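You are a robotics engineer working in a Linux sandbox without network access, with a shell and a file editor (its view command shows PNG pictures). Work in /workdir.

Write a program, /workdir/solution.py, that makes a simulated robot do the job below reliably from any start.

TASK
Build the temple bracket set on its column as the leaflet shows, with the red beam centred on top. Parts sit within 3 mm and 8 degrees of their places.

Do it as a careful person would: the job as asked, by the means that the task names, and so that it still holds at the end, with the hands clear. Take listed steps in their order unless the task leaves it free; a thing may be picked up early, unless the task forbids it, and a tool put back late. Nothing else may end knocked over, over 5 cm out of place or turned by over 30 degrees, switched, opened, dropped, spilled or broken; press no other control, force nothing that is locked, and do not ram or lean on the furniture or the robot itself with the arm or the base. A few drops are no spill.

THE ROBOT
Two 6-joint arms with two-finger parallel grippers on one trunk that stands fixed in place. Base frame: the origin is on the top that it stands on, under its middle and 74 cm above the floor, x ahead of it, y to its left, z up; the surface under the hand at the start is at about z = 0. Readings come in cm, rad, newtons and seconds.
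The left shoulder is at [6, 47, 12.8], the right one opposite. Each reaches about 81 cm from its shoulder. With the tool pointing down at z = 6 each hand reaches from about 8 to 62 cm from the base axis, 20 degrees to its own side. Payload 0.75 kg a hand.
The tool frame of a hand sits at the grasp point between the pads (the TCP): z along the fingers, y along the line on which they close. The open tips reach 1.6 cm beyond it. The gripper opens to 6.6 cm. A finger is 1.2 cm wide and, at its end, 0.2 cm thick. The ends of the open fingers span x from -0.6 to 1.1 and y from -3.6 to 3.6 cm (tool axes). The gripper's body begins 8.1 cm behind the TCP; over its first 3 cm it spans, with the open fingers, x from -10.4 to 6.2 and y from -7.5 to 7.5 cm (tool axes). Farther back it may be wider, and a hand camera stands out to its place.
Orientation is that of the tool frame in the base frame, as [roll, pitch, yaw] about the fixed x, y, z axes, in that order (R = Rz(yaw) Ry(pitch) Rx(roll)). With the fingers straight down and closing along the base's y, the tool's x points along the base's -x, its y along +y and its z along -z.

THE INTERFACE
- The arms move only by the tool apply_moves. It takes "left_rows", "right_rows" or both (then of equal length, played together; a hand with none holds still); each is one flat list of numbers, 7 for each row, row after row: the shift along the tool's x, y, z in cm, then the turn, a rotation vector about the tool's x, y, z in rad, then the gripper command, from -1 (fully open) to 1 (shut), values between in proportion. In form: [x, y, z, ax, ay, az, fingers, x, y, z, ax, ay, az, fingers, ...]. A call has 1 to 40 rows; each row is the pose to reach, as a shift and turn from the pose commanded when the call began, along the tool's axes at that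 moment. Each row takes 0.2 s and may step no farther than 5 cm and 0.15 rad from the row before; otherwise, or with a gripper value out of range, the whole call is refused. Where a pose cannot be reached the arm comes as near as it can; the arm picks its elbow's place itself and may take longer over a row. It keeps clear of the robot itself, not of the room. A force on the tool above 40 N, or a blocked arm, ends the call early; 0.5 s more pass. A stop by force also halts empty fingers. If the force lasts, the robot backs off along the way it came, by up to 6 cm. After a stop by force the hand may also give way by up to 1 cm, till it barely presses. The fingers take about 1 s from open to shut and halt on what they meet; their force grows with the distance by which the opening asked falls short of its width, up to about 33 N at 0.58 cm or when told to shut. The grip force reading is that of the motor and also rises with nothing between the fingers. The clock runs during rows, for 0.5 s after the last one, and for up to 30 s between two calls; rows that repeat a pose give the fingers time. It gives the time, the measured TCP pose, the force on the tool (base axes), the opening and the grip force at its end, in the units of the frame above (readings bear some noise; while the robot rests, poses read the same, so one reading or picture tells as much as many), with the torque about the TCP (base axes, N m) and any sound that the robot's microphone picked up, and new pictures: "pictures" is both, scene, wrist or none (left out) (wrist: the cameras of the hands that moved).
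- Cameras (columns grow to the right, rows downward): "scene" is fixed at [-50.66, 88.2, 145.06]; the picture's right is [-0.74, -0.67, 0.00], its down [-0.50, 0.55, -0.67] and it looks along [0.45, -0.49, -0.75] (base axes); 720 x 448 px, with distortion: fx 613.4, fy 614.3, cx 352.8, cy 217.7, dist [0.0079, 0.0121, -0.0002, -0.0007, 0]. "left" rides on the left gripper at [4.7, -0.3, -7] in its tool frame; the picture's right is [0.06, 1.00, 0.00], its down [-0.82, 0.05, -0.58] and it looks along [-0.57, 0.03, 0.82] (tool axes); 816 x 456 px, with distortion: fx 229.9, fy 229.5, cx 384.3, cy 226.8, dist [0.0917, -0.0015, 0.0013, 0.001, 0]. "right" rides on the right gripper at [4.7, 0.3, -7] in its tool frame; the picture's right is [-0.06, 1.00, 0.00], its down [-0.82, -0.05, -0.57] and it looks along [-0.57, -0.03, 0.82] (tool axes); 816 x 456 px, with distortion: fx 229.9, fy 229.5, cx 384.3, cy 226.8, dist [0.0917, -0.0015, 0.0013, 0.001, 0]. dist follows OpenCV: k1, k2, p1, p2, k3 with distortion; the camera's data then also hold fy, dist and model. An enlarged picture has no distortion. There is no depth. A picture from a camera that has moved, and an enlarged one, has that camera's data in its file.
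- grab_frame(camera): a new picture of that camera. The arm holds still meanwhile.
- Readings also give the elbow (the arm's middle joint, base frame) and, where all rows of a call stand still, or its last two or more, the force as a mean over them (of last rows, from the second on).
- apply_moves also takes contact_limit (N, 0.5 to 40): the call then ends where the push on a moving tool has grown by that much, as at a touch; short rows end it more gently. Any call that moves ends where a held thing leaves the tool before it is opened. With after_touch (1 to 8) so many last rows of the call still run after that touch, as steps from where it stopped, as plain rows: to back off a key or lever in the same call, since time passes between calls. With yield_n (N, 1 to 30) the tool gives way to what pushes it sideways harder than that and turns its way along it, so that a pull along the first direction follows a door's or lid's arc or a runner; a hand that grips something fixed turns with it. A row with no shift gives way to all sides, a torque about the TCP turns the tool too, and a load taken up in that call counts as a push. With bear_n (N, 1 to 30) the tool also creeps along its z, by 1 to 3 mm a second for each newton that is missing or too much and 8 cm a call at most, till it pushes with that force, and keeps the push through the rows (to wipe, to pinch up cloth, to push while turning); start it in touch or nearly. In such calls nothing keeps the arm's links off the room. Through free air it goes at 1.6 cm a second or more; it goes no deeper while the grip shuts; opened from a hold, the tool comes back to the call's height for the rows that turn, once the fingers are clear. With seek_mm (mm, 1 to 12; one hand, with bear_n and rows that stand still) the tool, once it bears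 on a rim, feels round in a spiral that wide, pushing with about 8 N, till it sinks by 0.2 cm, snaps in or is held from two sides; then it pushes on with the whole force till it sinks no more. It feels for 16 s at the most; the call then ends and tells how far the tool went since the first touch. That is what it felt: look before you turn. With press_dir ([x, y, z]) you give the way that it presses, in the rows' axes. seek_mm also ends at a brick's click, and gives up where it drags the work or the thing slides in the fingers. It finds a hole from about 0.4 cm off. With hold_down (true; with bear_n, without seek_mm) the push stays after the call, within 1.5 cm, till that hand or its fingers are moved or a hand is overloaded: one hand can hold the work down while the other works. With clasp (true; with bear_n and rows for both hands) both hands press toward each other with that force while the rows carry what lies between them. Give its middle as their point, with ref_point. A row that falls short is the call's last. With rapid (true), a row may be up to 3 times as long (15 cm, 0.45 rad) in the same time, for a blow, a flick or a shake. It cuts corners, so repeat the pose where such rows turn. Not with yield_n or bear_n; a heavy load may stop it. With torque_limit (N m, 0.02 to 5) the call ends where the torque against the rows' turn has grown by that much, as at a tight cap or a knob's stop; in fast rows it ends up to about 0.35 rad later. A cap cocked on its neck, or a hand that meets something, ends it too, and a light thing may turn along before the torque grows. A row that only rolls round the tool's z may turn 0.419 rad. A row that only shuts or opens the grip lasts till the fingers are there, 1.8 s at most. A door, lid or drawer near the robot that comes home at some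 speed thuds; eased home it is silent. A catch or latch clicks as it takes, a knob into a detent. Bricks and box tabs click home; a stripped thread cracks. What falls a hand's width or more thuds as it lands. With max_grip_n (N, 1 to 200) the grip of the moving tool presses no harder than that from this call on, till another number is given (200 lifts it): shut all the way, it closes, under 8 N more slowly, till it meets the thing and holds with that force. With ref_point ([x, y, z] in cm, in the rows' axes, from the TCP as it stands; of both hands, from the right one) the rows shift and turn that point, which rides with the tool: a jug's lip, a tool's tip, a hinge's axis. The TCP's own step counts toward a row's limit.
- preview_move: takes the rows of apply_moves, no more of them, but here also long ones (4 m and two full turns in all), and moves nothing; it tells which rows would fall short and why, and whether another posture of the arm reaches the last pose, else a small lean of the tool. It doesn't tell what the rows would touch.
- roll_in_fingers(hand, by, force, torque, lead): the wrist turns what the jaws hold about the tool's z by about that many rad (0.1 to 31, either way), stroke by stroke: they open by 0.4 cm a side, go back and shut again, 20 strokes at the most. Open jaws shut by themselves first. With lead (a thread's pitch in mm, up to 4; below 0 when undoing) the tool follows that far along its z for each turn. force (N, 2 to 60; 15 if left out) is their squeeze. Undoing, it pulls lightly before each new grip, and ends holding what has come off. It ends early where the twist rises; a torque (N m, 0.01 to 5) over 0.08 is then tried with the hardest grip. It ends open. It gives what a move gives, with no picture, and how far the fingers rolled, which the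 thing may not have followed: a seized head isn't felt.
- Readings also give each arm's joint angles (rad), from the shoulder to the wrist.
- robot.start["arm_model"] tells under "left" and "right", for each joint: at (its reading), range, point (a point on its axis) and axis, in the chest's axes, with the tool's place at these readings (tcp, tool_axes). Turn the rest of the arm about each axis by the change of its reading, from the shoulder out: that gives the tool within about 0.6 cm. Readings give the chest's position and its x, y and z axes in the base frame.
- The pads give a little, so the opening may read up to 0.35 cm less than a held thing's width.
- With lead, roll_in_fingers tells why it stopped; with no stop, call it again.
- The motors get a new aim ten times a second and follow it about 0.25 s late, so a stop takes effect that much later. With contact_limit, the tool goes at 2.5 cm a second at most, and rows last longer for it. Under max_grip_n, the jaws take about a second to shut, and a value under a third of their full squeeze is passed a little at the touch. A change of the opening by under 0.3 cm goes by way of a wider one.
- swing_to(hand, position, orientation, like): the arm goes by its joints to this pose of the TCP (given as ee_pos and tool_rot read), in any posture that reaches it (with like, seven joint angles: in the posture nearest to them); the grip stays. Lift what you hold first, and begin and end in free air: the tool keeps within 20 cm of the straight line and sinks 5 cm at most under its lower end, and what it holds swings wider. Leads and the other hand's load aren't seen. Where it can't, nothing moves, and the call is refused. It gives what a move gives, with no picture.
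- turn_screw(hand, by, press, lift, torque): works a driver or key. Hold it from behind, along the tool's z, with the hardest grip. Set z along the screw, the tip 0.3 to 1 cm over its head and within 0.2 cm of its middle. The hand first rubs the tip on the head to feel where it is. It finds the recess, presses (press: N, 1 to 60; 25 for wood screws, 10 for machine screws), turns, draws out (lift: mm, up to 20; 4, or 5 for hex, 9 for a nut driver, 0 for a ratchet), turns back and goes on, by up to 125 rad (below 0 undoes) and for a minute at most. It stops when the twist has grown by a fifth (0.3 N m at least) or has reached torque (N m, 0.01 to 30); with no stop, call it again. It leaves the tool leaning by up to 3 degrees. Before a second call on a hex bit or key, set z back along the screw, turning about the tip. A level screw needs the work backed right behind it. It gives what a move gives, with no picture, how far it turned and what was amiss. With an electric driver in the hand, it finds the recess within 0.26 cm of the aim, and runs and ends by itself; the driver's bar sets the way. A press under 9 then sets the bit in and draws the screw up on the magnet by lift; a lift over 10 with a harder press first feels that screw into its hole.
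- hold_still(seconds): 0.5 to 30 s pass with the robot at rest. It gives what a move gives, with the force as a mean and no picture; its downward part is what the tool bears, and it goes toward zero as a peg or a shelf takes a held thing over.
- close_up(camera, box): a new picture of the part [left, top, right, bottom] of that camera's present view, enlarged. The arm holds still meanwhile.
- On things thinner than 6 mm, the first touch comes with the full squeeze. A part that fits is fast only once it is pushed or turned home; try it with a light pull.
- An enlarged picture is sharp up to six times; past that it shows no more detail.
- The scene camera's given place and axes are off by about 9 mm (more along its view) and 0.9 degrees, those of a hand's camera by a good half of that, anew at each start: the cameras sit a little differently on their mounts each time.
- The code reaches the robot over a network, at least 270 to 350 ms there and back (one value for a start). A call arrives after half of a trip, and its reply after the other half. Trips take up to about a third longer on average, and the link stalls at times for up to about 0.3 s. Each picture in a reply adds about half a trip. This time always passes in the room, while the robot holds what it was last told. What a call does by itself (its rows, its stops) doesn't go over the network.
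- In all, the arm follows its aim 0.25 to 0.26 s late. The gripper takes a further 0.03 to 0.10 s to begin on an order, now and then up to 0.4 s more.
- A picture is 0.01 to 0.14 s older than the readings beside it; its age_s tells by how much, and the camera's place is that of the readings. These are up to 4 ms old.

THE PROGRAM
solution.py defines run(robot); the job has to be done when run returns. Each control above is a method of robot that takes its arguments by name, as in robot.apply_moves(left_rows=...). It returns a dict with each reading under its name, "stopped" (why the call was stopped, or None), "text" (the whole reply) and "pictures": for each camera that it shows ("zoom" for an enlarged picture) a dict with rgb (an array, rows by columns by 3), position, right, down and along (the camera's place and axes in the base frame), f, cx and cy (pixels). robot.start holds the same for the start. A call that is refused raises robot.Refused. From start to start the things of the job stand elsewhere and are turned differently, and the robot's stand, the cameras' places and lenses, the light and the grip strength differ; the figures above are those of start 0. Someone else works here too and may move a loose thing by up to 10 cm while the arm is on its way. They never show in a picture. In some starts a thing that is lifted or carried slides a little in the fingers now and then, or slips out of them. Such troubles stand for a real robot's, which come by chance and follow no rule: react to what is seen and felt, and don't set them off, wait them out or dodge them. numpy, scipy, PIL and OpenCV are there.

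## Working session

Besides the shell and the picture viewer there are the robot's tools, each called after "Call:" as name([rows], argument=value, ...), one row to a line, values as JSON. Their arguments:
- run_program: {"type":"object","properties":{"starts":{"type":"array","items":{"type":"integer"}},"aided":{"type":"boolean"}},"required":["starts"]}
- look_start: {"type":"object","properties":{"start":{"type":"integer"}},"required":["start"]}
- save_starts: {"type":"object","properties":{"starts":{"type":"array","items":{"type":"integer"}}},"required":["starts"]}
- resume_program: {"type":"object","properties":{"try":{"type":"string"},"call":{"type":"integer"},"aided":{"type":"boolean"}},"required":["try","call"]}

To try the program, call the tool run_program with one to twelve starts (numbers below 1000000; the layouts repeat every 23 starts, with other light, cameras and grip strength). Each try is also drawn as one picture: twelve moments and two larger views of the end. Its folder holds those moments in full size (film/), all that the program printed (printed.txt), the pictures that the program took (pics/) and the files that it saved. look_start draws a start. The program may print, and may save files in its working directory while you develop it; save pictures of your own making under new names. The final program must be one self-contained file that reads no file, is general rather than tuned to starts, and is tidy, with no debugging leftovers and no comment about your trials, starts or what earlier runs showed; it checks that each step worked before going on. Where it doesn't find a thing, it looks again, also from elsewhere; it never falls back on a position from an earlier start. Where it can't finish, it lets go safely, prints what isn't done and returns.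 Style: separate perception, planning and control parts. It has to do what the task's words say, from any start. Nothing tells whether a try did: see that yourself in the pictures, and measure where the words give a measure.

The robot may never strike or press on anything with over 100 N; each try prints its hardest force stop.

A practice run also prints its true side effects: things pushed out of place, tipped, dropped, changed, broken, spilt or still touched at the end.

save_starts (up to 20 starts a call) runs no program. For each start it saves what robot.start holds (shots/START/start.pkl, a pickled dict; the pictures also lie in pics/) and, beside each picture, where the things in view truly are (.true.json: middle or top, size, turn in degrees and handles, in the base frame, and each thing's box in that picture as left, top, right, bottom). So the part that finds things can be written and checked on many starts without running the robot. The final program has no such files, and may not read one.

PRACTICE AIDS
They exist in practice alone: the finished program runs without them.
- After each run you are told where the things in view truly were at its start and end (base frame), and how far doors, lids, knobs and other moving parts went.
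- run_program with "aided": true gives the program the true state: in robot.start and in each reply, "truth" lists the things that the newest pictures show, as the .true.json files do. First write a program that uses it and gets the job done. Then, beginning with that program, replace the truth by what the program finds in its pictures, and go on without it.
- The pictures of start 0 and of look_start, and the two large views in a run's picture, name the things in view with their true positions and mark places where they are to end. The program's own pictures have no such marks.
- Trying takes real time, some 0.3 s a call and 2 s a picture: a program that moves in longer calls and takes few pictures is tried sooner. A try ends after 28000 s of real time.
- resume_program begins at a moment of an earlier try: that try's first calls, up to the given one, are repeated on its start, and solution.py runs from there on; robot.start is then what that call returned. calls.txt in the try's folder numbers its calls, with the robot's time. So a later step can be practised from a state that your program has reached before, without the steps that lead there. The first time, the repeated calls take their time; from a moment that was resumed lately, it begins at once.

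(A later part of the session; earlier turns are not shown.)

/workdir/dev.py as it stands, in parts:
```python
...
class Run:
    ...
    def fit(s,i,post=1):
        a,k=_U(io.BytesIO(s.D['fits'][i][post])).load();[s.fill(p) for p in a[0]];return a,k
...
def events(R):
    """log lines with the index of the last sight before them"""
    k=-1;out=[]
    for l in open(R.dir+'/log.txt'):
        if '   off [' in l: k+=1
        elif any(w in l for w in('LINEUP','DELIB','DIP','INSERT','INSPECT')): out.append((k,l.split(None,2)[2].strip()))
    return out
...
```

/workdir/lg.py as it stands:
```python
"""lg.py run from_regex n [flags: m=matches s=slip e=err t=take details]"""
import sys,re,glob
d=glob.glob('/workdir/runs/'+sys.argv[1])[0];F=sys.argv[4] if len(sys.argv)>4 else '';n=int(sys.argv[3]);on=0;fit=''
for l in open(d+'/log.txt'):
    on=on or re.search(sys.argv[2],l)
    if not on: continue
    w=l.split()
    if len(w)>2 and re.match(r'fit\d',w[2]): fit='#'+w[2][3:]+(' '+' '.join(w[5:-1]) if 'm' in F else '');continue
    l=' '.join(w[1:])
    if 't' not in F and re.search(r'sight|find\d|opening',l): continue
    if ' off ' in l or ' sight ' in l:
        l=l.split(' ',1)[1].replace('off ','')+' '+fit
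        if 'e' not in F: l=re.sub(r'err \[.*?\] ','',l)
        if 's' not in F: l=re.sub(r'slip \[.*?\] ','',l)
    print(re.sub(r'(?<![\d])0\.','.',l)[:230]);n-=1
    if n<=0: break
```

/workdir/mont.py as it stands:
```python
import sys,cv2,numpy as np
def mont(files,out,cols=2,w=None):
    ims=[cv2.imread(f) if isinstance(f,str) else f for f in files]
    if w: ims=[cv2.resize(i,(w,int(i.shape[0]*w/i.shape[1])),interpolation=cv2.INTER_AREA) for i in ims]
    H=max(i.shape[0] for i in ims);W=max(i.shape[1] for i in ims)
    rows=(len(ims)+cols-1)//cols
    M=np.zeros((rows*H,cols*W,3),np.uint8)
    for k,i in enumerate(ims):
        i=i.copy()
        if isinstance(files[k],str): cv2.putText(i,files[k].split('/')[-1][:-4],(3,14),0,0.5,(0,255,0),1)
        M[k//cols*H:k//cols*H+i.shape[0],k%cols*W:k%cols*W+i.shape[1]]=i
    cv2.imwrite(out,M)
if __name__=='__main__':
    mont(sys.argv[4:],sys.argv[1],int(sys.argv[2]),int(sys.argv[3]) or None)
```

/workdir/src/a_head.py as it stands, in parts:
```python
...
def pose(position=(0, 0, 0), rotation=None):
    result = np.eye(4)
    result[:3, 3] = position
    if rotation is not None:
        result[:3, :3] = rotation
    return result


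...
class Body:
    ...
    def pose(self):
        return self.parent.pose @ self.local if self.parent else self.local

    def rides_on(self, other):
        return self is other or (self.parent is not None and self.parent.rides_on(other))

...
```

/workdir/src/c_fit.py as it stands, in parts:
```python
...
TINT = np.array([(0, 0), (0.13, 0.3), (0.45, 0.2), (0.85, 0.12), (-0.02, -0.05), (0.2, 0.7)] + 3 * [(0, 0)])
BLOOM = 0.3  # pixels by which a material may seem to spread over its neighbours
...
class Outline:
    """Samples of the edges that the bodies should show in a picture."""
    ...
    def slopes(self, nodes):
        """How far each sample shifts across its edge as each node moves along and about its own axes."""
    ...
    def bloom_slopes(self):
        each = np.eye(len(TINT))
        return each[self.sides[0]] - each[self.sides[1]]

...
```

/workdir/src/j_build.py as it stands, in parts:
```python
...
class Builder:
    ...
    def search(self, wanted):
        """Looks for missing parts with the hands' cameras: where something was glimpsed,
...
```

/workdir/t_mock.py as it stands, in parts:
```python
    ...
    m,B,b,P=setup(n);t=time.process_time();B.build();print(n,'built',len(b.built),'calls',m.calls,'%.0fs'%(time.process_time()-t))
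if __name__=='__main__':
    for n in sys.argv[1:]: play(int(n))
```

```bash
cd /workdir && cat src/c_fit.py; cat src/h_arm.py
```

```text
# ======================================================================
# Perception: fitting shapes to the edges in a picture
# ======================================================================

# Each material's log(red / green) and log(green / blue), less those of grey things.
TINT = np.array([(0, 0), (0.13, 0.3), (0.45, 0.2), (0.85, 0.12), (-0.02, -0.05), (0.2, 0.7)] + 3 * [(0, 0)])
BLOOM = 0.3  # pixels by which a material may seem to spread over its neighbours

# A fit's rounds: first and last window (in likely errors), least window (in pixels),
# thinning of the samples, and the weight of one sample.
ROUNDS = [(1, 0.1, 1.5, 2, 0.15), (0.2, 0.02, 1, 1.5, 0.3), (0.04, 0.005, 0.7, 1, 0.5)]


def tint_of(rgb):
    return -np.diff(np.log(np.maximum(rgb, 0) + 10), axis=-1)


class Picture:
    """A picture without distortion, and the camera that took it."""

    def __init__(self, data, camera):
        self.rgb = np.asarray(data["rgb"], np.float32)
        self.size = np.array(self.rgb.shape[1::-1])
        self.focal = data["f"]
        self.centre = np.array([data["cx"], data["cy"]])
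        self.camera = camera

    def project(self, points):
        local = carry(inverse(self.camera.pose), points)
        return local[..., :2] / np.maximum(local[..., 2:], 0.01) * self.focal + self.centre

    def rays(self, pixels):
        flat = (pixels - self.centre) / self.focal
        return np.c_[flat, np.ones(len(flat))] @ self.camera.pose[:3, :3].T

    def holds(self, pixels, border=0):
        return ((pixels >= border) & (pixels <= self.size - 1 - border)).all(-1)


def burnt_out(rgb):
    """How likely a colour is too bright for its tint to show, as that of pale wood is in the sun."""
    return ramp(rgb[..., :2].max(-1), 215, 245) * ramp(rgb[..., 1], 190, 215)


def read_pixels(image, pixels):
    return cv2.remap(image, pixels.astype(np.float32), None, cv2.INTER_LINEAR,
                     borderMode=cv2.BORDER_REPLICATE)


def cast(bodies, eye, rays):
    """Depth, normal and material of what each ray meets first."""
    depth = np.full(len(rays), 1e4)
    normal = np.zeros_like(rays)
    material = np.full(len(rays), ANYTHING)
    unit = rays / length(rays)[:, None]
    for body in bodies:
        frame = body.pose
        origin = carry(inverse(frame), eye)
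        for solid in body.shape.solids:
            toward = frame[:3, :3] @ (solid.centre - origin)
            close = np.flatnonzero(toward @ toward - (unit @ toward) ** 2 < solid.radius ** 2)
            if not close.size:
                continue
            normals = solid.planes[:, :3] @ frame[:3, :3].T
            slope = rays[close] @ normals.T + 1e-12
            crossing = -(solid.planes[:, :3] @ origin + solid.planes[:, 3]) / slope
            entries = np.where(slope < 0, crossing, -np.inf)
            entry = entries.max(1)
            hit = (entry > 0) & (entry < np.where(slope > 0, crossing, np.inf).min(1)) & (entry < depth[close])
            depth[close[hit]] = entry[hit]
            normal[close[hit]] = normals[entries[hit].argmax(1)]
            material[close[hit]] = solid.material
    return depth, normal, material


def edge_points(body, picture, spacing):
    """Points along a body's contours and sharp front edges, and the edges' directions."""
    frame = body.pose
    start, end, first, second = body.shape.edges.transpose(1, 0, 2)
    eye = carry(inverse(frame), picture.camera.pose[:3, 3])
    facing = ((eye - start) * first).sum(1) > 0, ((eye - start) * second).sum(1) > 0
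    drawn = (facing[0] != facing[1]) | (facing[0] & ((first * second).sum(1) < 0.6))
    angle = np.arctan2(length(np.cross(start - eye, end - eye)), ((start - eye) * (end - eye)).sum(1))
    counts = np.diff(np.cumsum(drawn * angle * picture.focal / spacing).astype(int), prepend=0)
    edge = np.repeat(np.arange(len(counts)), counts)
    share = (np.arange(len(edge)) - (np.cumsum(counts) - counts)[edge] + 0.5) / counts[edge]
    run = (end - start)[edge]
    return carry(frame, start[edge] + share[:, None] * run), run @ frame[:3, :3].T


class Outline:
    """Samples of the edges that the bodies should show in a picture."""

    def __init__(self, picture, bodies, spacing, covers=()):
        self.picture, self.bodies = picture, bodies
        found = [edge_points(body, picture, spacing) for body in bodies]
        owner = np.repeat(np.arange(len(bodies)), [len(points) for points, _ in found])
        points, runs = map(np.concatenate, zip(*found))
        inside = picture.holds(picture.project(points), 5)
        owner, points, runs = owner[inside], points[inside], runs[inside]
        pixels = picture.project(points)
        along = picture.project(points + 1e-3 * runs) - pixels
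        across = along @ [[0, 1], [-1, 0]] / (length(along)[:, None] + 1e-12)

        eye = picture.camera.pose[:3, 3]
        rays = picture.rays(np.concatenate([pixels - 2 * across, pixels + 2 * across, pixels]))
        depth, normal, material = cast([*bodies, *covers], eye, rays)
        step = np.abs(((eye + rays * depth[:, None] - np.tile(points, (3, 1))) * normal).sum(1))
        depth, material, step = (values.reshape(3, -1) for values in (depth, material, step))
        normal = normal.reshape(3, -1, 3)
        visible = depth[2] > (points - eye) @ picture.camera.pose[:3, 2] - 0.03
        sides = material[:2]
        fold = ((normal[0] * normal[1]).sum(1) < 0.8) | (step[:2].max(0) > 0.2)
        real = (sides[0] != sides[1]) | (fold & np.isin(sides[0], (WOOD, REDDISH, RED)))
        keep = visible & real & (sides != UNSURE).all(0)
        self.owner, self.points = owner[keep], points[keep]
        self.pixels, self.across = pixels[keep], across[keep]
        self.sides = sides[:, keep]
        self.contrast = self.sides[0] != self.sides[1]

    def slopes(self, nodes):
        """How far each sample shifts across its edge as each node moves along and about its own axes."""
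        camera = self.picture.camera
        local = carry(inverse(camera.pose), self.points)
        pull = np.c_[self.across, -(self.across * local[:, :2]).sum(1) / local[:, 2]]
        pull = pull @ camera.pose[:3, :3].T * self.picture.focal / local[:, 2:]
        columns = [np.zeros((len(pull), 0))]
        for node in nodes:
            frame = node.pose
            sign = np.array([body.rides_on(node) for body in self.bodies], int) - camera.rides_on(node)
            twist = np.cross(self.points - frame[:3, 3], pull)
            columns.append(np.c_[pull @ frame[:3, :3], twist @ frame[:3, :3]] * sign[self.owner, None])
        return np.hstack(columns)

    def bloom_slopes(self):
        each = np.eye(len(TINT))
        return each[self.sides[0]] - each[self.sides[1]]

    def rarity(self):
        """Weights by which the few samples on a long part's ends count as much as the many along it."""
        peers = (self.owner[:, None] == self.owner) & self.contrast
        return 1 / (((self.across @ self.across.T) ** 4 * peers).sum(1) + 12)

    def candidates(self, reach):
        """Offsets of the picture's edges near each sample, and how well each suits the materials."""
        if not len(self.pixels):
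            return np.zeros((0, 6)), np.zeros((0, 6))
        steps = np.arange(-reach - 3, reach + 4)
        line = self.pixels[:, None] + steps[:, None] * self.across[:, None]
        along = (self.across @ [[0, 1], [-1, 0]])[:, None]
        profile = np.mean([read_pixels(self.picture.rgb, line + k * along) for k in range(-2, 3)], axis=0)
        rough = self.contrast & np.isin(self.sides, (STONE, ANYTHING)).all(0)
        if rough.any():  # stone differs from the table by its speckles alone
            strips = [read_pixels(self.picture.rgb, line[rough] + k * along[rough]) for k in range(-12, 13, 2)]
            profile[rough] = 130 * np.tanh(np.std(strips, axis=0) / (0.15 * np.mean(strips, axis=0) + 2))
        change = length(gaussian_filter1d(profile, 0.9, axis=1, order=1))
        before, here, after = change[:, 2:-4], change[:, 3:-3], change[:, 4:-2]
        peak = (here > before) & (here >= after) & (here > 0.5 * np.maximum(change[:, 1:-5], change[:, 5:-1]))
        offset = steps[3:-3] + np.clip(0.5 * (before - after) / np.minimum(before - 2 * here + after, -1e-6), -1, 1)

        smooth = gaussian_filter1d(profile, 0.8, axis=1)
        faint = 1.5 + 0.025 * (smooth[:, 3:-3].mean(-1) + 10)
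        weight = peak * here ** 2 / (here ** 2 + faint ** 2) * self.picture.holds(line[:, 3:-3], 2)
        weight = weight * self.suitability(smooth, rough)
        best = np.argsort(-weight, axis=1)[:, :6]
        return np.take_along_axis(offset, best, 1), np.take_along_axis(weight, best, 1)

    def suitability(self, profile, rough):
        """How well the colours to either side of each point of a profile suit the sample's materials."""
        tint, light, burnt = tint_of(profile), np.log(profile.mean(-1) + 10), burnt_out(profile)
        tint_step, light_step = tint[:, 6:] - tint[:, :-6], light[:, 6:] - light[:, :-6]
        wanted = (TINT[self.sides[1]] - TINT[self.sides[0]])[:, None]
        size = length(wanted) + 1e-6
        share = (tint_step * wanted).sum(-1) / size
        tinted = ramp(share / size, 0.1, 0.4) * ramp(share / (length(tint_step) + 1e-6), 0.6, 0.85)
        darker = self.sides == np.where(rough, ANYTHING, BLACK)
        brightening = light_step * np.where(darker[0], 1, -1)[:, None]
        dark = np.where(rough[:, None], ramp(brightening, 0.2, 0.7), 0.3 + 0.7 * ramp(brightening, 0.05, 0.35))
        alike = 0.7 * ramp(length(tint_step), 0.45, 0.25)
        pale = np.isin(self.sides, (WOOD, GOLD))[..., None]
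        sunlit = np.where(light_step < 0, pale[0] * burnt[:, :-6], pale[1] * burnt[:, 6:])
        return np.maximum(np.where(size > 0.2, tinted, np.where(self.contrast[:, None], dark, alike)),
                          0.5 * sunlit * ramp(np.abs(light_step), 0.08, 0.2))


@dataclass
class Match:
    """How well a body's outline lies on edges of the pictures."""
    samples: int  # on borders between materials
    border: float  # share of those that lie on a suitable edge
    folds: float  # strength of the edges under the samples within one material

    def holds(self, share=0.6, samples=12):
        return self.samples >= samples and self.border >= share


def agree(slopes, offsets, weights, stiffness, start, widths, trust):
    """The step that brings samples onto edges, looked for in ever narrower windows."""
    step = np.zeros(len(start))
    for width in widths:
        miss = offsets - (slopes @ step)[:, None]
        odds = weights * np.exp(-0.5 * (miss / width[:, None]) ** 2)
        odds *= (trust / width ** 2 / (odds.sum(1) + 0.15))[:, None]
        normal = slopes.T @ (slopes * odds.sum(1)[:, None]) + np.diag(stiffness)
        step = np.linalg.solve(normal, slopes.T @ (odds * offsets).sum(1) - stiffness * start)
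    return step


def fit(pictures, bodies, freedom, covers=(), spacing=5.0, scatter=0.0):
    """Moves nodes so that the bodies lie on the pictures' edges, and gives each body's Match.

    freedom maps each node that may move to its likely error along and about its own axes.
    With scatter, the search begins that many likely errors off, at random.
    """
    nodes = list(freedom)
    expected = [node.local if node.expected is None else node.expected for node in nodes]
    for node in nodes:
        node.local = node.local @ moved(np.eye(4), scatter * RANDOM.normal(size=6) * freedom[node])
    blooms = len(pictures) * len(TINT)
    sigma = np.concatenate([*freedom.values(), np.full(blooms, BLOOM)]) + 1e-5
    for wide, narrow, floor, thinning, trust in ROUNDS:
        outlines = [Outline(picture, bodies, spacing * thinning, covers) for picture in pictures]
        slopes = np.c_[np.concatenate([outline.slopes(nodes) for outline in outlines]),
                       block_diag(*(outline.bloom_slopes() for outline in outlines))]
        spread = np.minimum(length(slopes * sigma), 40)
        reach = int(min(2.5 * wide * spread.max(initial=0) + 5, 70))
        offsets, weights = map(np.concatenate, zip(*(outline.candidates(reach) for outline in outlines)))
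        contrast = np.concatenate([outline.contrast for outline in outlines])
        usable = weights * (contrast | (spread * wide < 4))[:, None]
        start = np.concatenate([*(offset_from(node.local, old) for node, old in zip(nodes, expected)),
                                np.zeros(blooms)])
        widths = np.hypot(floor, np.geomspace(wide, narrow, 10)[:, None] * spread)
        step = agree(slopes, offsets, usable, sigma ** -2, start, widths, trust)
        for node, own in zip(nodes, step[:-blooms].reshape(-1, 6)):
            node.local = node.local @ moved(np.eye(4), own)

    strength = (weights * (np.abs(offsets - (slopes @ step)[:, None]) < 1.5)).max(1)
    owner = np.concatenate([outline.owner for outline in outlines])
    rarity = np.concatenate([outline.rarity() for outline in outlines])
    matches = {}
    for index, body in enumerate(bodies):
        border, folds = (owner == index) & contrast, strength[(owner == index) & ~contrast]
        matches[body] = Match(border.sum(), rarity[border] @ (strength[border] > 0.15) / (rarity[border].sum() + 1e-9),
                              folds.sum() / (len(folds) + 2))
    return matches


def overall(matches):
    """The Match of several bodies together."""
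    counts = np.array([match.samples for match in matches])
    shares = counts / max(counts.sum(), 1)
    return Match(counts.sum(), shares @ [match.border for match in matches],
                 shares @ [match.folds for match in matches])


def best_fit(pictures, bodies, freedom, covers=(), tries=6, enough=0.88, witnesses=None):
    """Fits from several beginnings, until one is good enough, and keeps the best."""
    beginning = {node: node.local for node in freedom}
    results = []
    for attempt in range(tries):
        restore(beginning)
        matches = fit(pictures, bodies, freedom, covers, scatter=1.2 * (attempt > 0))
        total = overall([matches[body] for body in witnesses or bodies])
        merit = total.border * total.samples / (total.samples + 5)
        results.append((merit + 0.2 * total.folds, matches, {node: node.local for node in freedom}))
        if merit >= enough:
            break
    _, matches, poses = max(results, key=lambda result: result[0])
    restore(poses)
    return matches


def settle(pictures, bodies, freedom, wide, covers):
    """A fit that searches farther where it must. wide maps nodes to their greater
    likely errors and to the bodies that show whether the node has been found."""
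    matches = best_fit(pictures, bodies, freedom, covers, 3, 0.8)
    for node, (sigma, witnesses) in wide.items():
        near = overall([matches[body] for body in witnesses])
        if near.border < 0.8:
            before, expected = {node: node.local for node in freedom}, node.expected
            best_fit(pictures, bodies, {node: sigma}, covers, 10, witnesses=witnesses)
            node.expected = None if expected is None else node.local
            farther = best_fit(pictures, bodies, freedom, covers, 1)
            far = overall([farther[body] for body in witnesses])
            if far.border * min(far.samples / max(near.samples, 1), 1) > near.border + 0.05:
                matches = farther
            else:
                restore(before)
                node.expected = expected
    return matches


def movement(before, after, bodies, covers):
    """By about how many pixels the bodies' edges have moved between two pictures from one place."""
    outline = Outline(before, bodies, 4, covers)
    pixels = outline.pixels[outline.candidates(3)[1].max(1) > 0.3]
    first, second = (cv2.GaussianBlur(picture.rgb, None, 2) for picture in (before, after))
    change, slope = (cv2.blur(length(values) ** 2, (5, 5))
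                     for values in (second - first, np.dstack(np.gradient(first, axis=(0, 1)))))
    return np.median(read_pixels(np.sqrt(change / (slope + 1)), pixels[None])) if len(pixels) > 20 else 0.0


def scaled(freedom, factor):
    return {node: factor * sigma for node, sigma in freedom.items()}


def restore(poses):
    for node, local in poses.items():
        node.local = local


# ======================================================================
# Control: one arm
# ======================================================================


class Setback(Exception):
    """Something did not go as planned; the job goes on from what is seen then."""


def camera_pose(data):
    axes = np.array([data["right"], data["down"], data["along"]]).T
    return pose(data["position"], Rotation.from_matrix(axes).as_matrix())


def enlarged(robot, name, camera, box):
    reply = robot.close_up(camera=name, box=[float(edge) for edge in box])
    return Picture(reply["pictures"]["zoom"], camera)


class Arm:
    """Moves one hand. It works in true poses, which pictures keep apart from the read ones.

    Friction holds each joint until its command leads by a certain angle, so commands are given
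    that lead, and joints that are to stay are commanded to the middle of that dead band.
    """

    def __init__(self, robot, side):
        self.robot, self.side = robot, side
        self.command = self.reading = self.pose_in(robot.start)
        self.tool = Body(HAND_SHAPE, self.reading)
        lens = robot.start["pictures"][side]
        self.camera = Body(None, inverse(self.reading) @ camera_pose(lens), self.tool)
        self.full_view = Picture(lens, self.camera)
        self.fingers = [Body(shape, parent=self.tool) for shape in FINGERS.values()]
        self.width = FULL_OPENING
        self.slack = np.zeros(6)  # how far each joint's dead band lies off its model
        self.travelled = 100.0  # since the hand's pose was last seen
        self.errors_seen = []
        self.held = None
        self.take_in(robot.start)

    def pose_in(self, reply):
        """The hand's pose from the joint angles, which are read with less noise than the pose itself."""
        return tool_at(self.side, np.delete(reply[f"{self.side}_joint angles"], 2) * JOINT_SIGNS[self.side])

    def take_in(self, reply):
        error, before = self.error, self.reading
        self.reading = self.pose_in(reply)
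        self.tool.local = moved(self.reading, error)
        self.travelled += length(difference(self.reading, before) * (1, 1, 1, 15, 15, 15))
        self.opening = reply[f"{self.side}_opening"]
        for side, finger in zip(FINGERS, self.fingers):
            finger.local = pose((0, side * self.opening / 2, 0))

    @property
    def error(self):
        return difference(self.tool.local, self.reading)

    @property
    def joints(self):
        return joints_for(self.side, self.reading)

    @property
    def doubt(self):
        """The likely error of the hand's pose."""
        return np.repeat([min(0.05 + 0.025 * self.travelled, 0.6), min(0.004 + 0.0015 * self.travelled, 0.03)], 3)

    def confirm(self):
        """Notes that a picture has just shown where the hand is."""
        self.travelled, self.tool.expected = 0.0, None
        self.errors_seen.append((self.reading, self.error))

    def errors_at(self, targets):
        """The errors last seen in poses like these."""
        def traits(frames):
            return (np.array(frames)[:, :3] * (3, 0, 7.5, 1)).reshape(-1, 12)

        poses, errors = zip(*self.errors_seen or [(self.reading, self.error)])
        unlike = length(traits(targets)[:, None] - traits(poses))
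        weights = np.exp((unlike.min(1, keepdims=True) - unlike) / 4) * np.linspace(0.1, 1, len(poses))
        return weights @ np.array(errors) / weights.sum(1, keepdims=True)

    def expect_error_at(self, target):
        self.tool.local = moved(self.reading, self.errors_at([target])[0])

    def reading_for(self, target):
        return moved(target, -self.error)

    def bodies(self):
        return [self.tool, *self.fingers, *link_bodies(self.side, self.joints)]

    def outline_points(self):
        points = [finger_points(max(self.opening, self.width)), HAND_POINTS]
        if self.held:
            points.append(carry(self.held.local, grid(zip(self.held.shape.low, self.held.shape.high), 3.3)))
        return np.concatenate(points)

    def grasp(self):
        return Grasp(inverse(self.held.local), self.opening, 0, True)

    def holds_sideways(self):
        return abs(self.held.local[1, 2]) > 0.7

    def look(self, top=0.0, bottom=0.66):
        """A picture of a band of the hand camera's view."""
        width, height = self.full_view.size
        half = (bottom - top) * width / 2
        middle = np.clip(self.full_view.centre[0], half, width - half)
        return enlarged(self.robot, self.side, self.camera,
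                        [middle - half, top * height, middle + half, bottom * height])

    def lead(self, joints, way):
        """How far the command must lead each joint to move it that way, or to leave it (way 0)."""
        reach = UPPER_ARM * np.sin(joints[1] + BEND) + FOREARM * np.sin(joints[1] + joints[2])
        band = np.array([2.7, max(0.42 * reach, 9), 7, 4.3, 4.7, 3]) / 1000
        return self.slack + band * (way - np.array([0, 1.15, 0.9, 0, 0, 0]))

    def rows(self, commands):
        grip = 1 - 2 * self.width / FULL_OPENING
        return {f"{self.side}_rows": [float(value) for command in commands
                                      for value in (*offset_from(command, self.command), grip)]}

    def refuses(self, target, opening):
        """Whether the robot would keep the hand, opened so far, from a pose as being too near to its base."""
        reading = moved(target, -self.errors_at([target])[0])
        reading = shifted(reading, 0.03 * (SHOULDER[self.side] - target[:3, 3]) * (1, 1, 0))
        if clearance(carry(reading, np.r_[finger_points(opening), HAND_POINTS]), BERTHS).min() > 1:
            return False
        if self.width != opening:
            self.set_fingers(opening)
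        path = densify(np.array([self.joints, joints_for(self.side, reading)]), 0.3)
        return "fall short" in self.robot.preview_move(**self.rows(links(self.side, path)[2]))["text"]

    def conclude(self, reply, command):
        self.command = command
        self.take_in(reply)
        if reply["stopped"]:
            self.command = self.reading
            raise Setback(f"the {self.side} arm was stopped: {reply['stopped']}")

    def send(self, commands):
        for first in range(0, len(commands), 40):
            batch = commands[first:first + 40]
            reply = self.robot.apply_moves(**self.rows(batch))
            self.conclude(reply, batch[-1])
            if "out of reach" in reply["text"]:  # the commanded pose is then unknown
                self.swing(self.joints + self.lead(self.joints, 0))

    def swing(self, joints):
        aim = tool_at(self.side, joints)
        self.conclude(self.robot.swing_to(hand=self.side, position=aim[:3, 3].tolist(),
                                          orientation=Rotation.from_matrix(aim[:3, :3]).as_euler("xyz").tolist(),
                                          like=np.insert(joints * JOINT_SIGNS[self.side], 2, 0).tolist()), aim)

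    def turn_joints(self, turn):
        """A move of a few millimetres. Going by the joints lands far more exactly than rows do."""
        before, way = self.joints, np.sign(turn)
        aim = before + turn + self.lead(before, way)
        try:
            self.swing(aim)
        except self.robot.Refused:
            path = densify(np.array([joints_for(self.side, self.command), aim]), 0.03)
            return self.send(list(links(self.side, path)[2]))
        shortfall = before + turn - self.joints
        followed = ((self.joints - before) * way > 0.002) | (shortfall * way >= 0)
        self.slack += np.clip(0.2 * shortfall * followed, -0.001, 0.001)

    def follow(self, path, pace):
        """Goes along rows of joint angles at the given number of cm a row."""
        aims = [joints_for(self.side, self.command)]
        for start, end in zip(path, path[1:]):
            way = np.clip((end - start) / 0.002, -1, 1)
            aims += [start + self.lead(start, way), end + self.lead(end, way)]
        commands = [self.command]
        for leg in (aims[:2], aims[1:]):
            poses = links(self.side, densify(np.array(leg), 0.006))[2]
            for here, following in zip(poses, poses[1:]):
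                step = difference(following, commands[-1])
                if length(step[:3]) > pace or length(step[3:]) > 0.14:
                    commands.append(here)
            commands.append(poses[-1])
        self.send(commands[1:])

    def slide_to(self, target, pace=1.5):
        """Moves the hand straight to a pose."""
        step = difference(self.reading_for(target), self.reading)
        shares = np.linspace(0, 1, int(length(step[:3]) / 3) + 2)
        path = [joints_for(self.side, moved(self.reading, share * step), 60.3) for share in shares]
        if np.abs(np.diff(path, axis=0)).max() > 1.5:
            raise Setback(f"the {self.side} wrist is at its limit")
        self.follow(path, pace)

    def travel_to(self, target, obstacles):
        self.expect_error_at(target)
        path = find_path(self, joints_for(self.side, self.reading_for(target)), obstacles + BERTHS)
        if path is None:
            raise Setback(f"no free way for the {self.side} arm")
        self.follow(path, 4.5)
        if length(target[:3, 3] - self.tool.pose[:3, 3]) > 2.5:
            raise Setback(f"the {self.side} arm fell short")

    def fine_turn(self, target, point, tolerance):
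        """The turn of the joints toward a target, judged at a point in the tool's frame. Each joint
        that moves lands a little at random, so only those move that do more good than harm."""
        poses = links(self.side, self.joints + 1e-4 * np.eye(7, 6, -1))[2] @ pose(point)
        slopes = np.array([difference(other, poses[0]) for other in poses[1:]]).T / 1e-4
        scatter = np.c_[np.linalg.pinv(slopes) * np.repeat([0.025, 0.001], 3), 0.0006 * np.eye(6)]
        wanted = difference(target @ pose(point), self.tool.pose @ pose(point)) / tolerance
        options = []
        for chosen in itertools.product((0, 1), repeat=6):
            effect = slopes * chosen / tolerance[:, None]
            turn = np.linalg.solve(effect.T @ effect + 300 * np.eye(6), effect.T @ wanted)
            cost = ((effect @ turn - wanted) ** 2).sum() + 300 * turn @ turn + ((effect @ scatter) ** 2).sum()
            options.append((cost, turn))
        return min(options, key=lambda option: option[0])[1]

    def nudge(self, target, point, tolerance, tries=1):
        """Closes in on a target. Joints swing in arcs, so a longer way is gone in pieces."""
        for _ in range(tries + 12):
            turn = self.fine_turn(target, point, tolerance)
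            if not tries or not turn.any():
                break
            pieces = np.ceil(np.abs(turn).max() / 0.07)
            self.turn_joints(turn / pieces)
            tries -= pieces == 1

    def shoulder_turn(self, rise):
        return -rise / ((self.tool.pose[:3, 3] - SHOULDER[self.side]) @ rot_z(self.joints[0])[:, 0])

    def heave(self, rise):
        """Lifts or lowers the hand by the shoulder alone, so that it cannot stray sideways."""
        self.turn_joints(self.shoulder_turn(rise) * np.eye(6)[1])

    def heaved(self, frame, rise):
        """Where a frame that rides on the hand gets to by a heave."""
        turn = rot(rot_z(self.joints[0])[:, 1] * self.shoulder_turn(rise))
        return pose(SHOULDER[self.side], turn) @ shifted(frame, -SHOULDER[self.side])

    def set_fingers(self, width):
        self.width = min(width, FULL_OPENING)
        self.send([self.command])
```

```bash
cd /workdir && python3 lg.py 040_start212 'INSPECT 4' 60 tsm | cut -c1-200
```

```text
c192 INSPECT 4 True [-.06 .06 .01|.0 -.0 .7]
c194 TAKE right sb [19.9 -8. -. ] tilt 0 cost 6.9 lean 30 roll 0 at [. . 1.6] spot None
c196 find9 p 77 sb 1.00 (20.1 -8.2 91 t0); sb .99 (13.3 -11.6 30 t0)
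sight True tool [1.26 -.08 -2.70|.5 .3 -.2] #120 sb 79:.99
sight True tool [.03 .02 -.07|.8 .4 -.4] #121 sb 100:.98
c209 opening 3.0
c209 INSERT 5 right
[-.66 .09 5.13|2.5 -1.3 -1.1] slip [-.01 .05 -.13|-1.1 -.0 -.6] #126 81 c 135:.92 lb 93:.86 sra 118:.94 sba 108:.92 sb 41:.90 sb 86:.65
[.08 .02 1.99|.2 -.1 -.2] slip [-.01 .06 -.13|-1.2 .1 -.7] #131 83 c 134:.93 lb 91:.88 sra 89:.93 sba 94:.83 sb 41:.83 sb 87:.63
c215 LINEUP .60 (0, 0)
[.05 .11 1.12|-.4 -.4 -.3] slip [-.02 .06 -.14|-1.2 -.2 -.6] #140 85 c 135:.89 lb 84:.62 sra 75:.80 sba 90:.65 sb 40:.07 sb 87:.68
[-.20 .02 1.04|.1 -.7 .9] slip [-.01 .06 -.14|-1.1 .0 -.7] #149 87 c 140:.93 lb 96:.64 sra 82:.77 sba 83:.62 sb 41:.05 sb 88:.62
[-.02 .11 .87|-1.3 -1.1 -1.4] slip [-.01 .06 -.14|-1.2 .2 -.7] #158 89 c 151:.90 lb 94:.56 sra 82:.79 sba 88:.53 sb 41:.02 sb 87:.64
[.19 -.10 .89|-.8 -1.5 .7] slip [-.01 .05 -.14|-1.1 -.1 -.7] #165 91 c 152:.89 lb 98:.62 sra 83:.82 sba 87:.53 sb 41:.02 sb 74:.62
[-.21 -.02 .95|.0 -.7 .1] slip [-.01 .06 -.14|-1.2 .1 -.7] #174 93 c 141:.90 lb 97:.74 sra 86:.79 sba 85:.54 sb 39:.05 sb 90:.65
[.22 -.10 1.09|-.1 -1.2 .8] slip [.00 -.00 -.01|.1 -.1 -.0] #183 95 c 151:.92 lb 90:.62 sra 86:.80 sba 86:.61 sb 41:.05 sb 87:.65
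[-.02 .04 .76|.1 -.2 -1.0] slip [.00 .01 -.01|-.1 -.1 -.1] #190 97 c 141:.96 lb 82:.56 sra 67:.82 sba 87:.60 sb 37:.06 sb 92:.62
[-.21 .08 .50|.5 -.4 .3] slip [-.00 -.00 -.00|.1 -.2 -.0] #199 99 c 143:.87 lb 95:.66 sra 80:.55 sba 88:.58 sb 35:.03 sb 94:.60
[-.29 -.07 .72|.4 -.4 1.3] slip [-.00 .00 -.01|-.0 -.3 -.0] #208 101 c 141:.88 lb 103:.72 sra 84:.72 sba 86:.63 sb 35:.03 sb 95:.61
c267 DIP .60 False
c267 LINEUP .60 (0, 0)
[-.00 .28 .89|-.5 -.9 -2.4] slip [.00 .00 -.01|-.1 -.1 -.1] #217 103 c 147:.94 lb 100:.64 sra 76:.85 sba 82:.59 sb 36:.03 sb 89:.63
[.10 .25 .87|-.4 -.3 -1.6] slip [.00 .01 -.01|-.2 -.0 -.1] #224 105 c 143:.93 lb 92:.59 sra 82:.79 sba 75:.53 sb 40:.02 sb 88:.56
[-.00 -.14 .91|.1 -.3 1.1] slip [-.00 -.00 .00|.0 -.1 -.0] #233 107 c 139:.94 lb 82:.58 sra 73:.85 sba 84:.66 sb 39:.00 sb 95:.55
[-.11 -.09 .98|.3 -.8 .9] slip [.00 .00 -.01|-.0 -.1 -.1] #240 109 c 142:.96 lb 90:.69 sra 82:.80 sba 84:.64 sb 42:.05 sb 85:.66
[.22 -.02 .90|-1.1 -.5 -.4] slip [.01 .01 -.01|-.3 -.1 -.2] #247 111 c 150:.93 lb 90:.72 sra 82:.84 sba 77:.58 sb 40:.00 sb 87:.65
[-.20 .02 1.05|-.1 -.5 .7] slip [-.00 .00 -.01|-.0 -.2 -.0] #256 113 c 138:.92 lb 100:.67 sra 87:.78 sba 77:.66 sb 40:.08 sb 92:.63
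[.06 .20 1.00|-1.1 -.4 -1.4] slip [.01 .01 -.00|-.3 .1 -.2] #265 115 c 150:.87 lb 100:.60 sra 85:.79 sba 79:.58 sb 42:.05 sb 73:.61
[-.08 .18 .48|-.5 -1.0 -.1] slip [-.00 .00 -.01|-.1 -.2 -.1] #272 117 c 145:.90 lb 92:.66 sra 77:.62 sba 86:.52 sb 35:.00 sb 93:.63
[-.12 .28 .78|-.8 -.6 -1.9] slip [-.00 .01 .00|-.3 -.0 -.1] #281 119 c 138:.92 lb 100:.69 sra 79:.78 sba 86:.56 sb 39:.05 sb 100:.52
c319 DIP .60 False
c319 LINEUP .60 (0, 0)
[.18 .02 1.00|-.7 -1.3 .7] slip [-.00 .00 -.00|-.1 -.2 -.1] #290 121 c 138:.91 lb 93:.60 sra 87:.81 sba 81:.60 sb 40:.02 sb 92:.57
[-.07 .03 .95|-.6 -.6 .1] slip [-.00 .00 -.00|-.1 -.1 -.0] #299 123 c 138:.89 lb 101:.67 sra 80:.81 sba 80:.63 sb 39:.02 sb 79:.59
[.12 .09 1.01|-.7 -.9 -.6] slip [-.00 .00 -.00|-.1 -.1 -.1] #308 125 c 140:.96 lb 91:.68 sra 85:.75 sba 79:.53 sb 42:.02 sb 92:.56
[-.12 -.10 .75|.4 -.4 1.3] slip [.00 .00 -.01|-.1 -.1 -.1] #317 127 c 140:.90 lb 99:.58 sra 79:.80 sba 83:.61 sb 39:.05 sb 95:.66
[.12 -.05 .97|-1.2 -.5 -.3] slip [.00 .01 -.00|-.2 -.0 -.2] #324 129 c 141:.94 lb 91:.65 sra 82:.81 sba 79:.58 sb 41:.02 sb 92:.52
[.07 .06 1.09|-1.2 -.2 .9] slip [-.00 .01 -.01|-.3 -.2 -.2] #333 131 c 138:.95 lb 96:.59 sra 80:.83 sba 79:.59 sb 42:.12 sb 97:.56
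[-.67 .15 .46|-14.1 9.6 .2] slip [-.02 -.00 .01|.3 -.6 -.4] #340 133 c 144:.86 lb 98:.64 sra 73:.63 sba 82:.60 sb 36:.03 sb 198:.68
[-.63 .13 .66|-14.5 9.8 -.4] slip [-.02 .00 .01|.1 -.5 -.5] #349 135 c 143:.84 lb 106:.62 sra 77:.77 sba 74:.51 sb 35:.03 sb 125:.56
c364 DIP .60 False
c364 LINEUP .60 (.15, 0)
[.10 -.03 1.01|-.6 1.1 -1.4] slip [-.01 -.00 -.00|.3 -.8 -.5] #358 137 c 188:.75 lb 83:.72 sra 71:.90 sba 85:.59 sb 34:.10 sb 173:.54
[.40 -.17 .87|.1 .3 1.1] slip [-.03 -.01 .01|.4 -1.2 -.6] #367 139 c 187:.78 lb 78:.60 sra 72:.86 sba 82:.49 sb 32:.10 sb 86:.58
c381 SETBACK the small block and its seat do not show clearly
c384 INSERT 5 right
[.45 .12 3.04|-.2 .7 -1.7] slip [-.03 -.00 .02|.2 -.8 -.3] #376 141 c 179:.78 lb 90:.89 sra 100:.94 sba 93:.93 sb 42:.93 sb 90:.61
c387 SETBACK the small block and its seat do not show clearly
c388 SETDOWN right
c388 SETBACK there is no place to set the small block down
c389 SETDOWN right
c389 SETBACK there is no place to set the small block down
c390 SETDOWN right
c390 SETBACK there is no place to set the small block down
c391 SETDOWN right
c391 SETBACK there is no place to set the small block down
c392 SETDOWN right
c392 SETBACK there is no place to set the small block down
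c393 SETDOWN right
c393 SETBACK there is no place to set the small block down
```

```bash
cd /workdir && export OMP_NUM_THREADS=1 OPENBLAS_NUM_THREADS=1; python3 show.py 040_start212 2 800 121 127 131 140 && cp v/a.png v/a1.png; cat show.py
```

```text
"""show.py run [cols width] items: N = fit after, -N = fit before, fN = find, pN = picture"""
from dev import *
R=Run(sys.argv[1]);ims=[]
for x in sys.argv[4:]:
    n=len(ims)
    if x[0]=='f': a,k,r=R.find(int(x[1:]));ims.append(draw(a[0],distinct(dict(r),.55)))
    elif x[0]=='p': ims.append(cv2.imread(R.files[int(x[1:])]))
    else:
        a,k=R.fit(abs(int(x)),x[0]!='-');ims+=[draw(p,a[1],a[3] if len(a)>3 else (),spacing=6) for p in a[0]]
    for im in ims[n:]: cv2.putText(im,x,(4,22),0,.8,(0,255,255),2)
mont(ims,'v/a.png',int(sys.argv[2]),int(sys.argv[3]) or None)
```

View /workdir/v/a1.png

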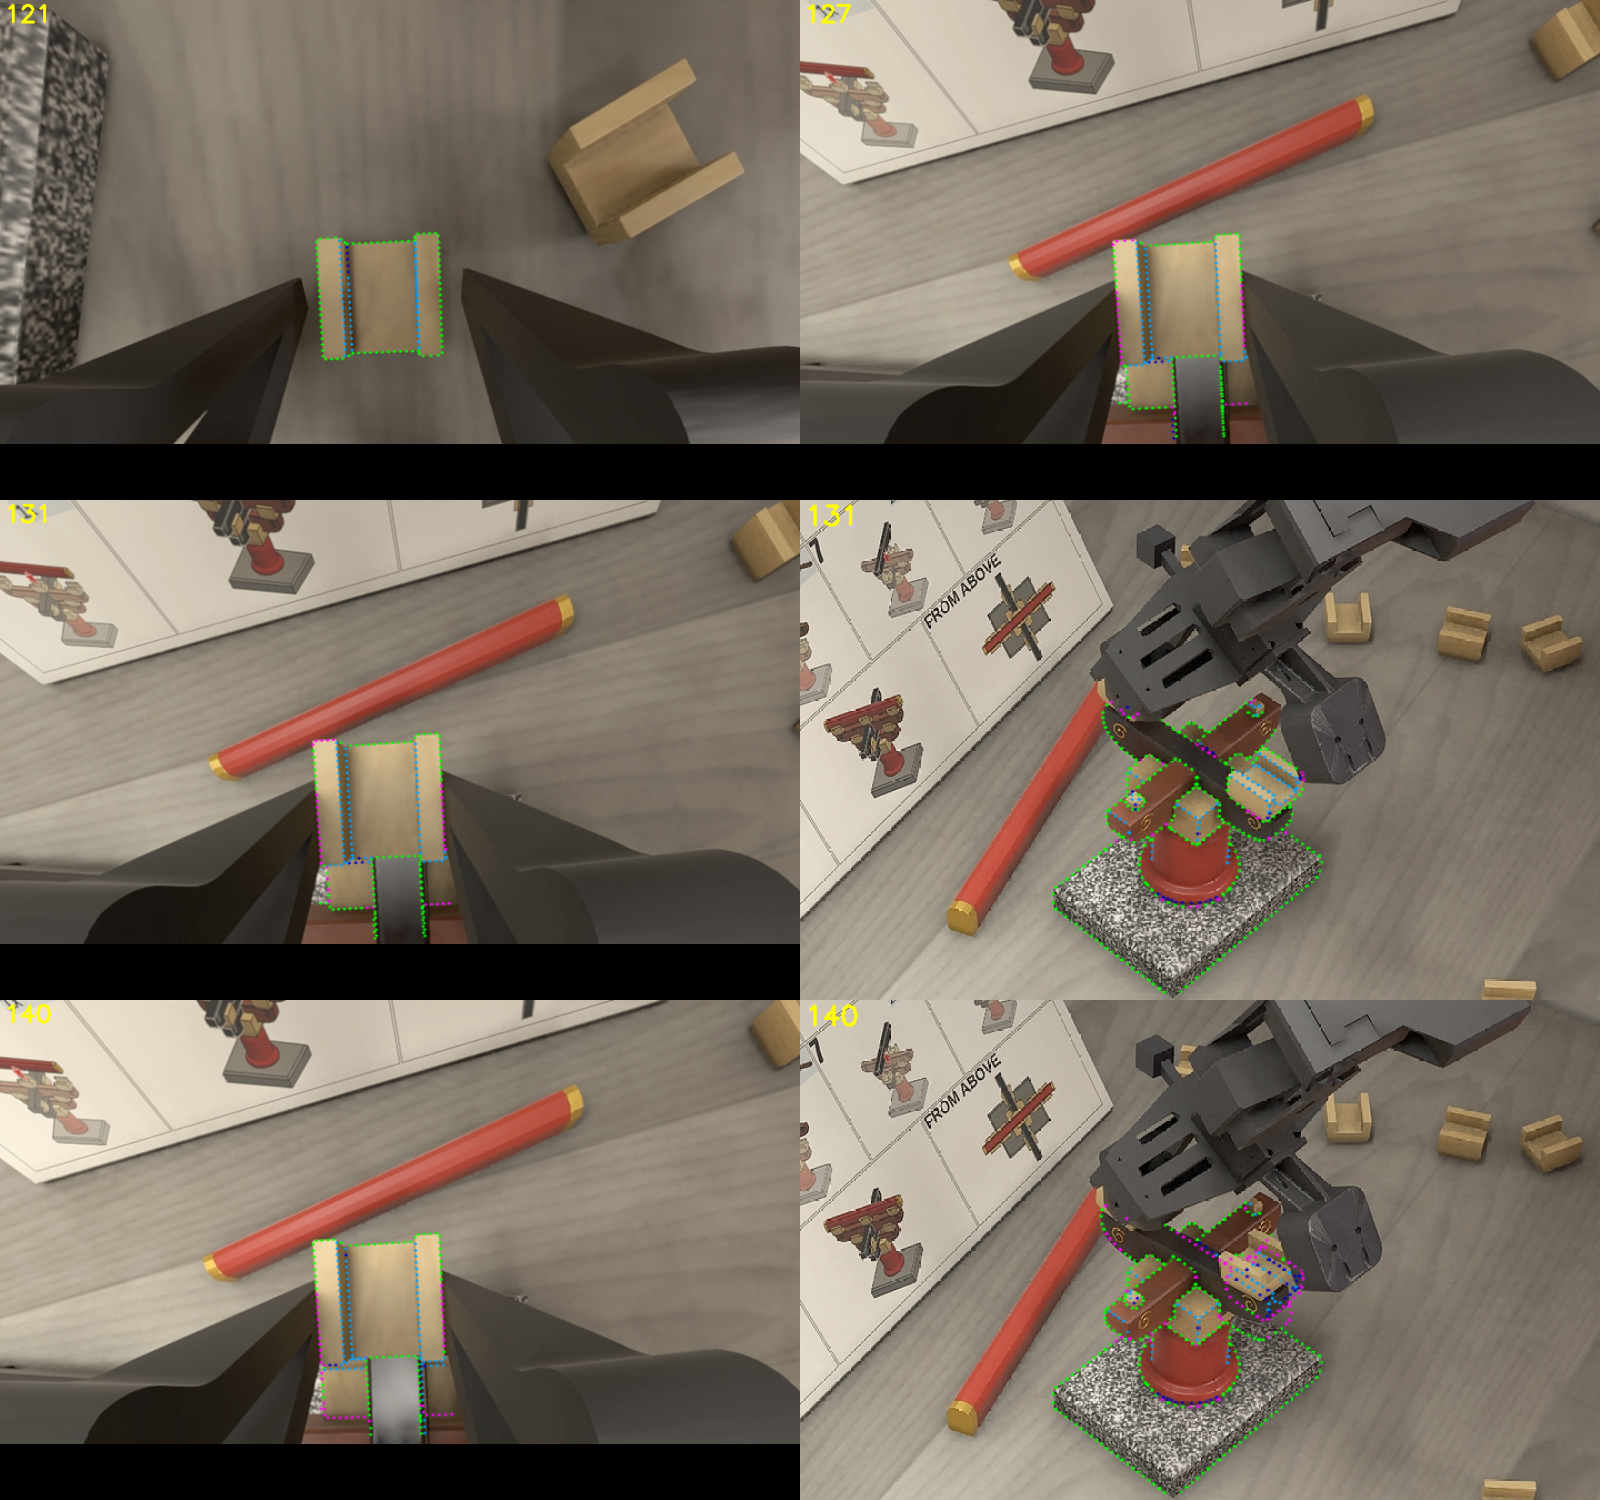

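```bash
cd /workdir && export OMP_NUM_THREADS=1 OPENBLAS_NUM_THREADS=1; cat > t_obs.py <<'E'
from dev import *
import re
def sigma_rel(pics,bodies,freedom,covers,part):
    nodes=list(freedom)
    O=[Outline(p,bodies,5,covers) for p in pics]
    S=np.c_[np.concatenate([o.slopes(nodes) for o in O]),block_diag(*(o.bloom_slopes() for o in O))]
    con=np.concatenate([o.contrast for o in O])
    sig=np.concatenate([*freedom.values(),np.full(len(pics)*len(TINT),BLOOM)])+1e-5
    i=nodes.index(part.parent);sig[6*i:6*i+6]=[.6,.6,.6,.03,.03,.03]
    S=S[con]
    C=np.linalg.inv(.3*S.T@S+np.diag(sig**-2))
    J=np.zeros((3,len(sig)));p=part.pose[:3,3]
    for k,n in enumerate(nodes):
        if part.rides_on(n):
            f=n.pose;J[:,6*k:6*k+3]=f[:3,:3];J[:,6*k+3:6*k+6]=np.cross(f[:3,:3].T,p-f[:3,3]).T
    own=[((o.owner==len(bodies)-1)&o.contrast).sum() for o in O];rest=[((o.owner<len(bodies)-1)&o.contrast).sum() for o in O]
    return np.sqrt(np.diag(part.pose[:3,:3].T@J@C@J.T@part.pose[:3,:3])),own,rest
if __name__=='__main__':
  for d in sorted(sum((glob.glob(f'runs/{p}*') for p in sys.argv[1:]),[])):
    R=Run(os.path.basename(d));L=open(d+'/log.txt').read().split('\n');step=None
    for i,l in enumerate(L):
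        if 'TAKE' in l: lean=re.search(r'lean (\S+)',l)[1]
        if 'INSERT' in l: step=l.split()[3];done=False
        m=re.search(r' fit(\d+) p \d+ \d+ ',l)
        if m: last=int(m[1])
        if 'LINEUP' in l and not done:
            done=True
            a,k=R.fit(last)
            while len(a[2])<3: last-=1;a,k=R.fit(last)
            s,own,rest=sigma_rel(a[0],a[1],a[2],a[3],a[1][-1])
            ev=''
            for x in L[i:]:
                if 'INSPECT' in x or 'INSERT' in x or 'SETDOWN' in x: break
                if 'DIP' in x: ev+='+' if 'True' in x else '-'
                if 'SETBACK' in x: ev+='S'
            print(os.path.basename(d),step,'lean',lean,'fit',last,'sig %.3f %.3f %.3f'%tuple(s),'own',*own,'rest',*rest,ev)
E
(python3 t_obs.py 039 > o1.txt &  python3 t_obs.py 040 > o2.txt; wait); cat o1.txt o2.txt | wc -l; cat o1.txt o2.txt | sort -k10 -g -r | head -30
```

```text
305
040_start212 5 lean 30 fit 131 sig 0.099 0.074 0.156 own 87 0 rest 81 370 ---S
040_start218 11 lean -20 fit 318 sig 0.088 0.065 0.098 own 118 0 rest 108 617 +
039_start207 12 lean 10 fit 385 sig 0.048 0.064 0.090 own 136 0 rest 163 597 +
040_start216 11 lean -40 fit 341 sig 0.095 0.103 0.082 own 106 0 rest 111 327 +
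039_start204 12 lean 30 fit 320 sig 0.086 0.055 0.080 own 117 16 rest 106 557 +
040_start220 11 lean 0 fit 269 sig 0.061 0.052 0.073 own 55 36 rest 154 366 +
039_start209 5 lean 30 fit 131 sig 0.046 0.051 0.065 own 109 14 rest 108 406 +
040_start213 11 lean -20 fit 307 sig 0.049 0.061 0.064 own 111 13 rest 107 610 +
040_start205 11 lean -30 fit 308 sig 0.049 0.057 0.063 own 107 20 rest 134 467 +
039_start205 11 lean -30 fit 339 sig 0.049 0.056 0.062 own 104 21 rest 146 444 +
039_start206 11 lean 40 fit 317 sig 0.057 0.054 0.061 own 155 28 rest 122 388 +
039_start209 11 lean 20 fit 304 sig 0.066 0.058 0.059 own 97 28 rest 123 445 +
039_start201 11 lean 30 fit 369 sig 0.073 0.049 0.056 own 102 41 rest 135 502 +
040_start220 2 lean 10 fit 51 sig 0.039 0.033 0.055 own 161 24 rest 137 113 +
040_start218 12 lean 0 fit 354 sig 0.048 0.054 0.055 own 110 4 rest 202 623 +
039_start201 8 lean 40 fit 274 sig 0.057 0.055 0.055 own 135 3 rest 226 145 +
039_start200 11 lean 30 fit 290 sig 0.057 0.064 0.055 own 103 34 rest 98 458 +
040_start222 13 lean 30 fit 594 sig 0.121 0.037 0.053 own 123 121 rest 367 553 +
040_start222 12 lean 40 fit 495 sig 0.043 0.046 0.053 own 89 46 rest 380 578 +
040_start221 12 lean 10 fit 367 sig 0.040 0.064 0.052 own 102 17 rest 127 657 -+
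040_start219 12 lean 20 fit 379 sig 0.049 0.087 0.052 own 102 27 rest 118 473 --+
040_start216 12 lean -10 fit 372 sig 0.073 0.079 0.052 own 108 0 rest 198 333 +
040_start220 13 lean 0 fit 341 sig 0.060 0.038 0.051 own 58 120 rest 302 443 +
040_start216 13 lean 30 fit 415 sig 0.064 0.041 0.051 own 115 104 rest 430 348 +
039_start201 2 lean 10 fit 52 sig 0.034 0.030 0.051 own 177 33 rest 118 171 +
040_start221 11 lean -30 fit 344 sig 0.037 0.068 0.050 own 117 42 rest 92 585 +
040_start216 8 lean 20 fit 230 sig 0.040 0.035 0.050 own 129 72 rest 346 203 +
039_start201 12 lean -10 fit 404 sig 0.074 0.044 0.050 own 110 33 rest 143 615 +
040_start215 12 lean 10 fit 304 sig 0.045 0.052 0.049 own 106 17 rest 195 622 +
040_start214 11 lean -20 fit 298 sig 0.049 0.053 0.049 own 105 25 rest 140 572 +
```

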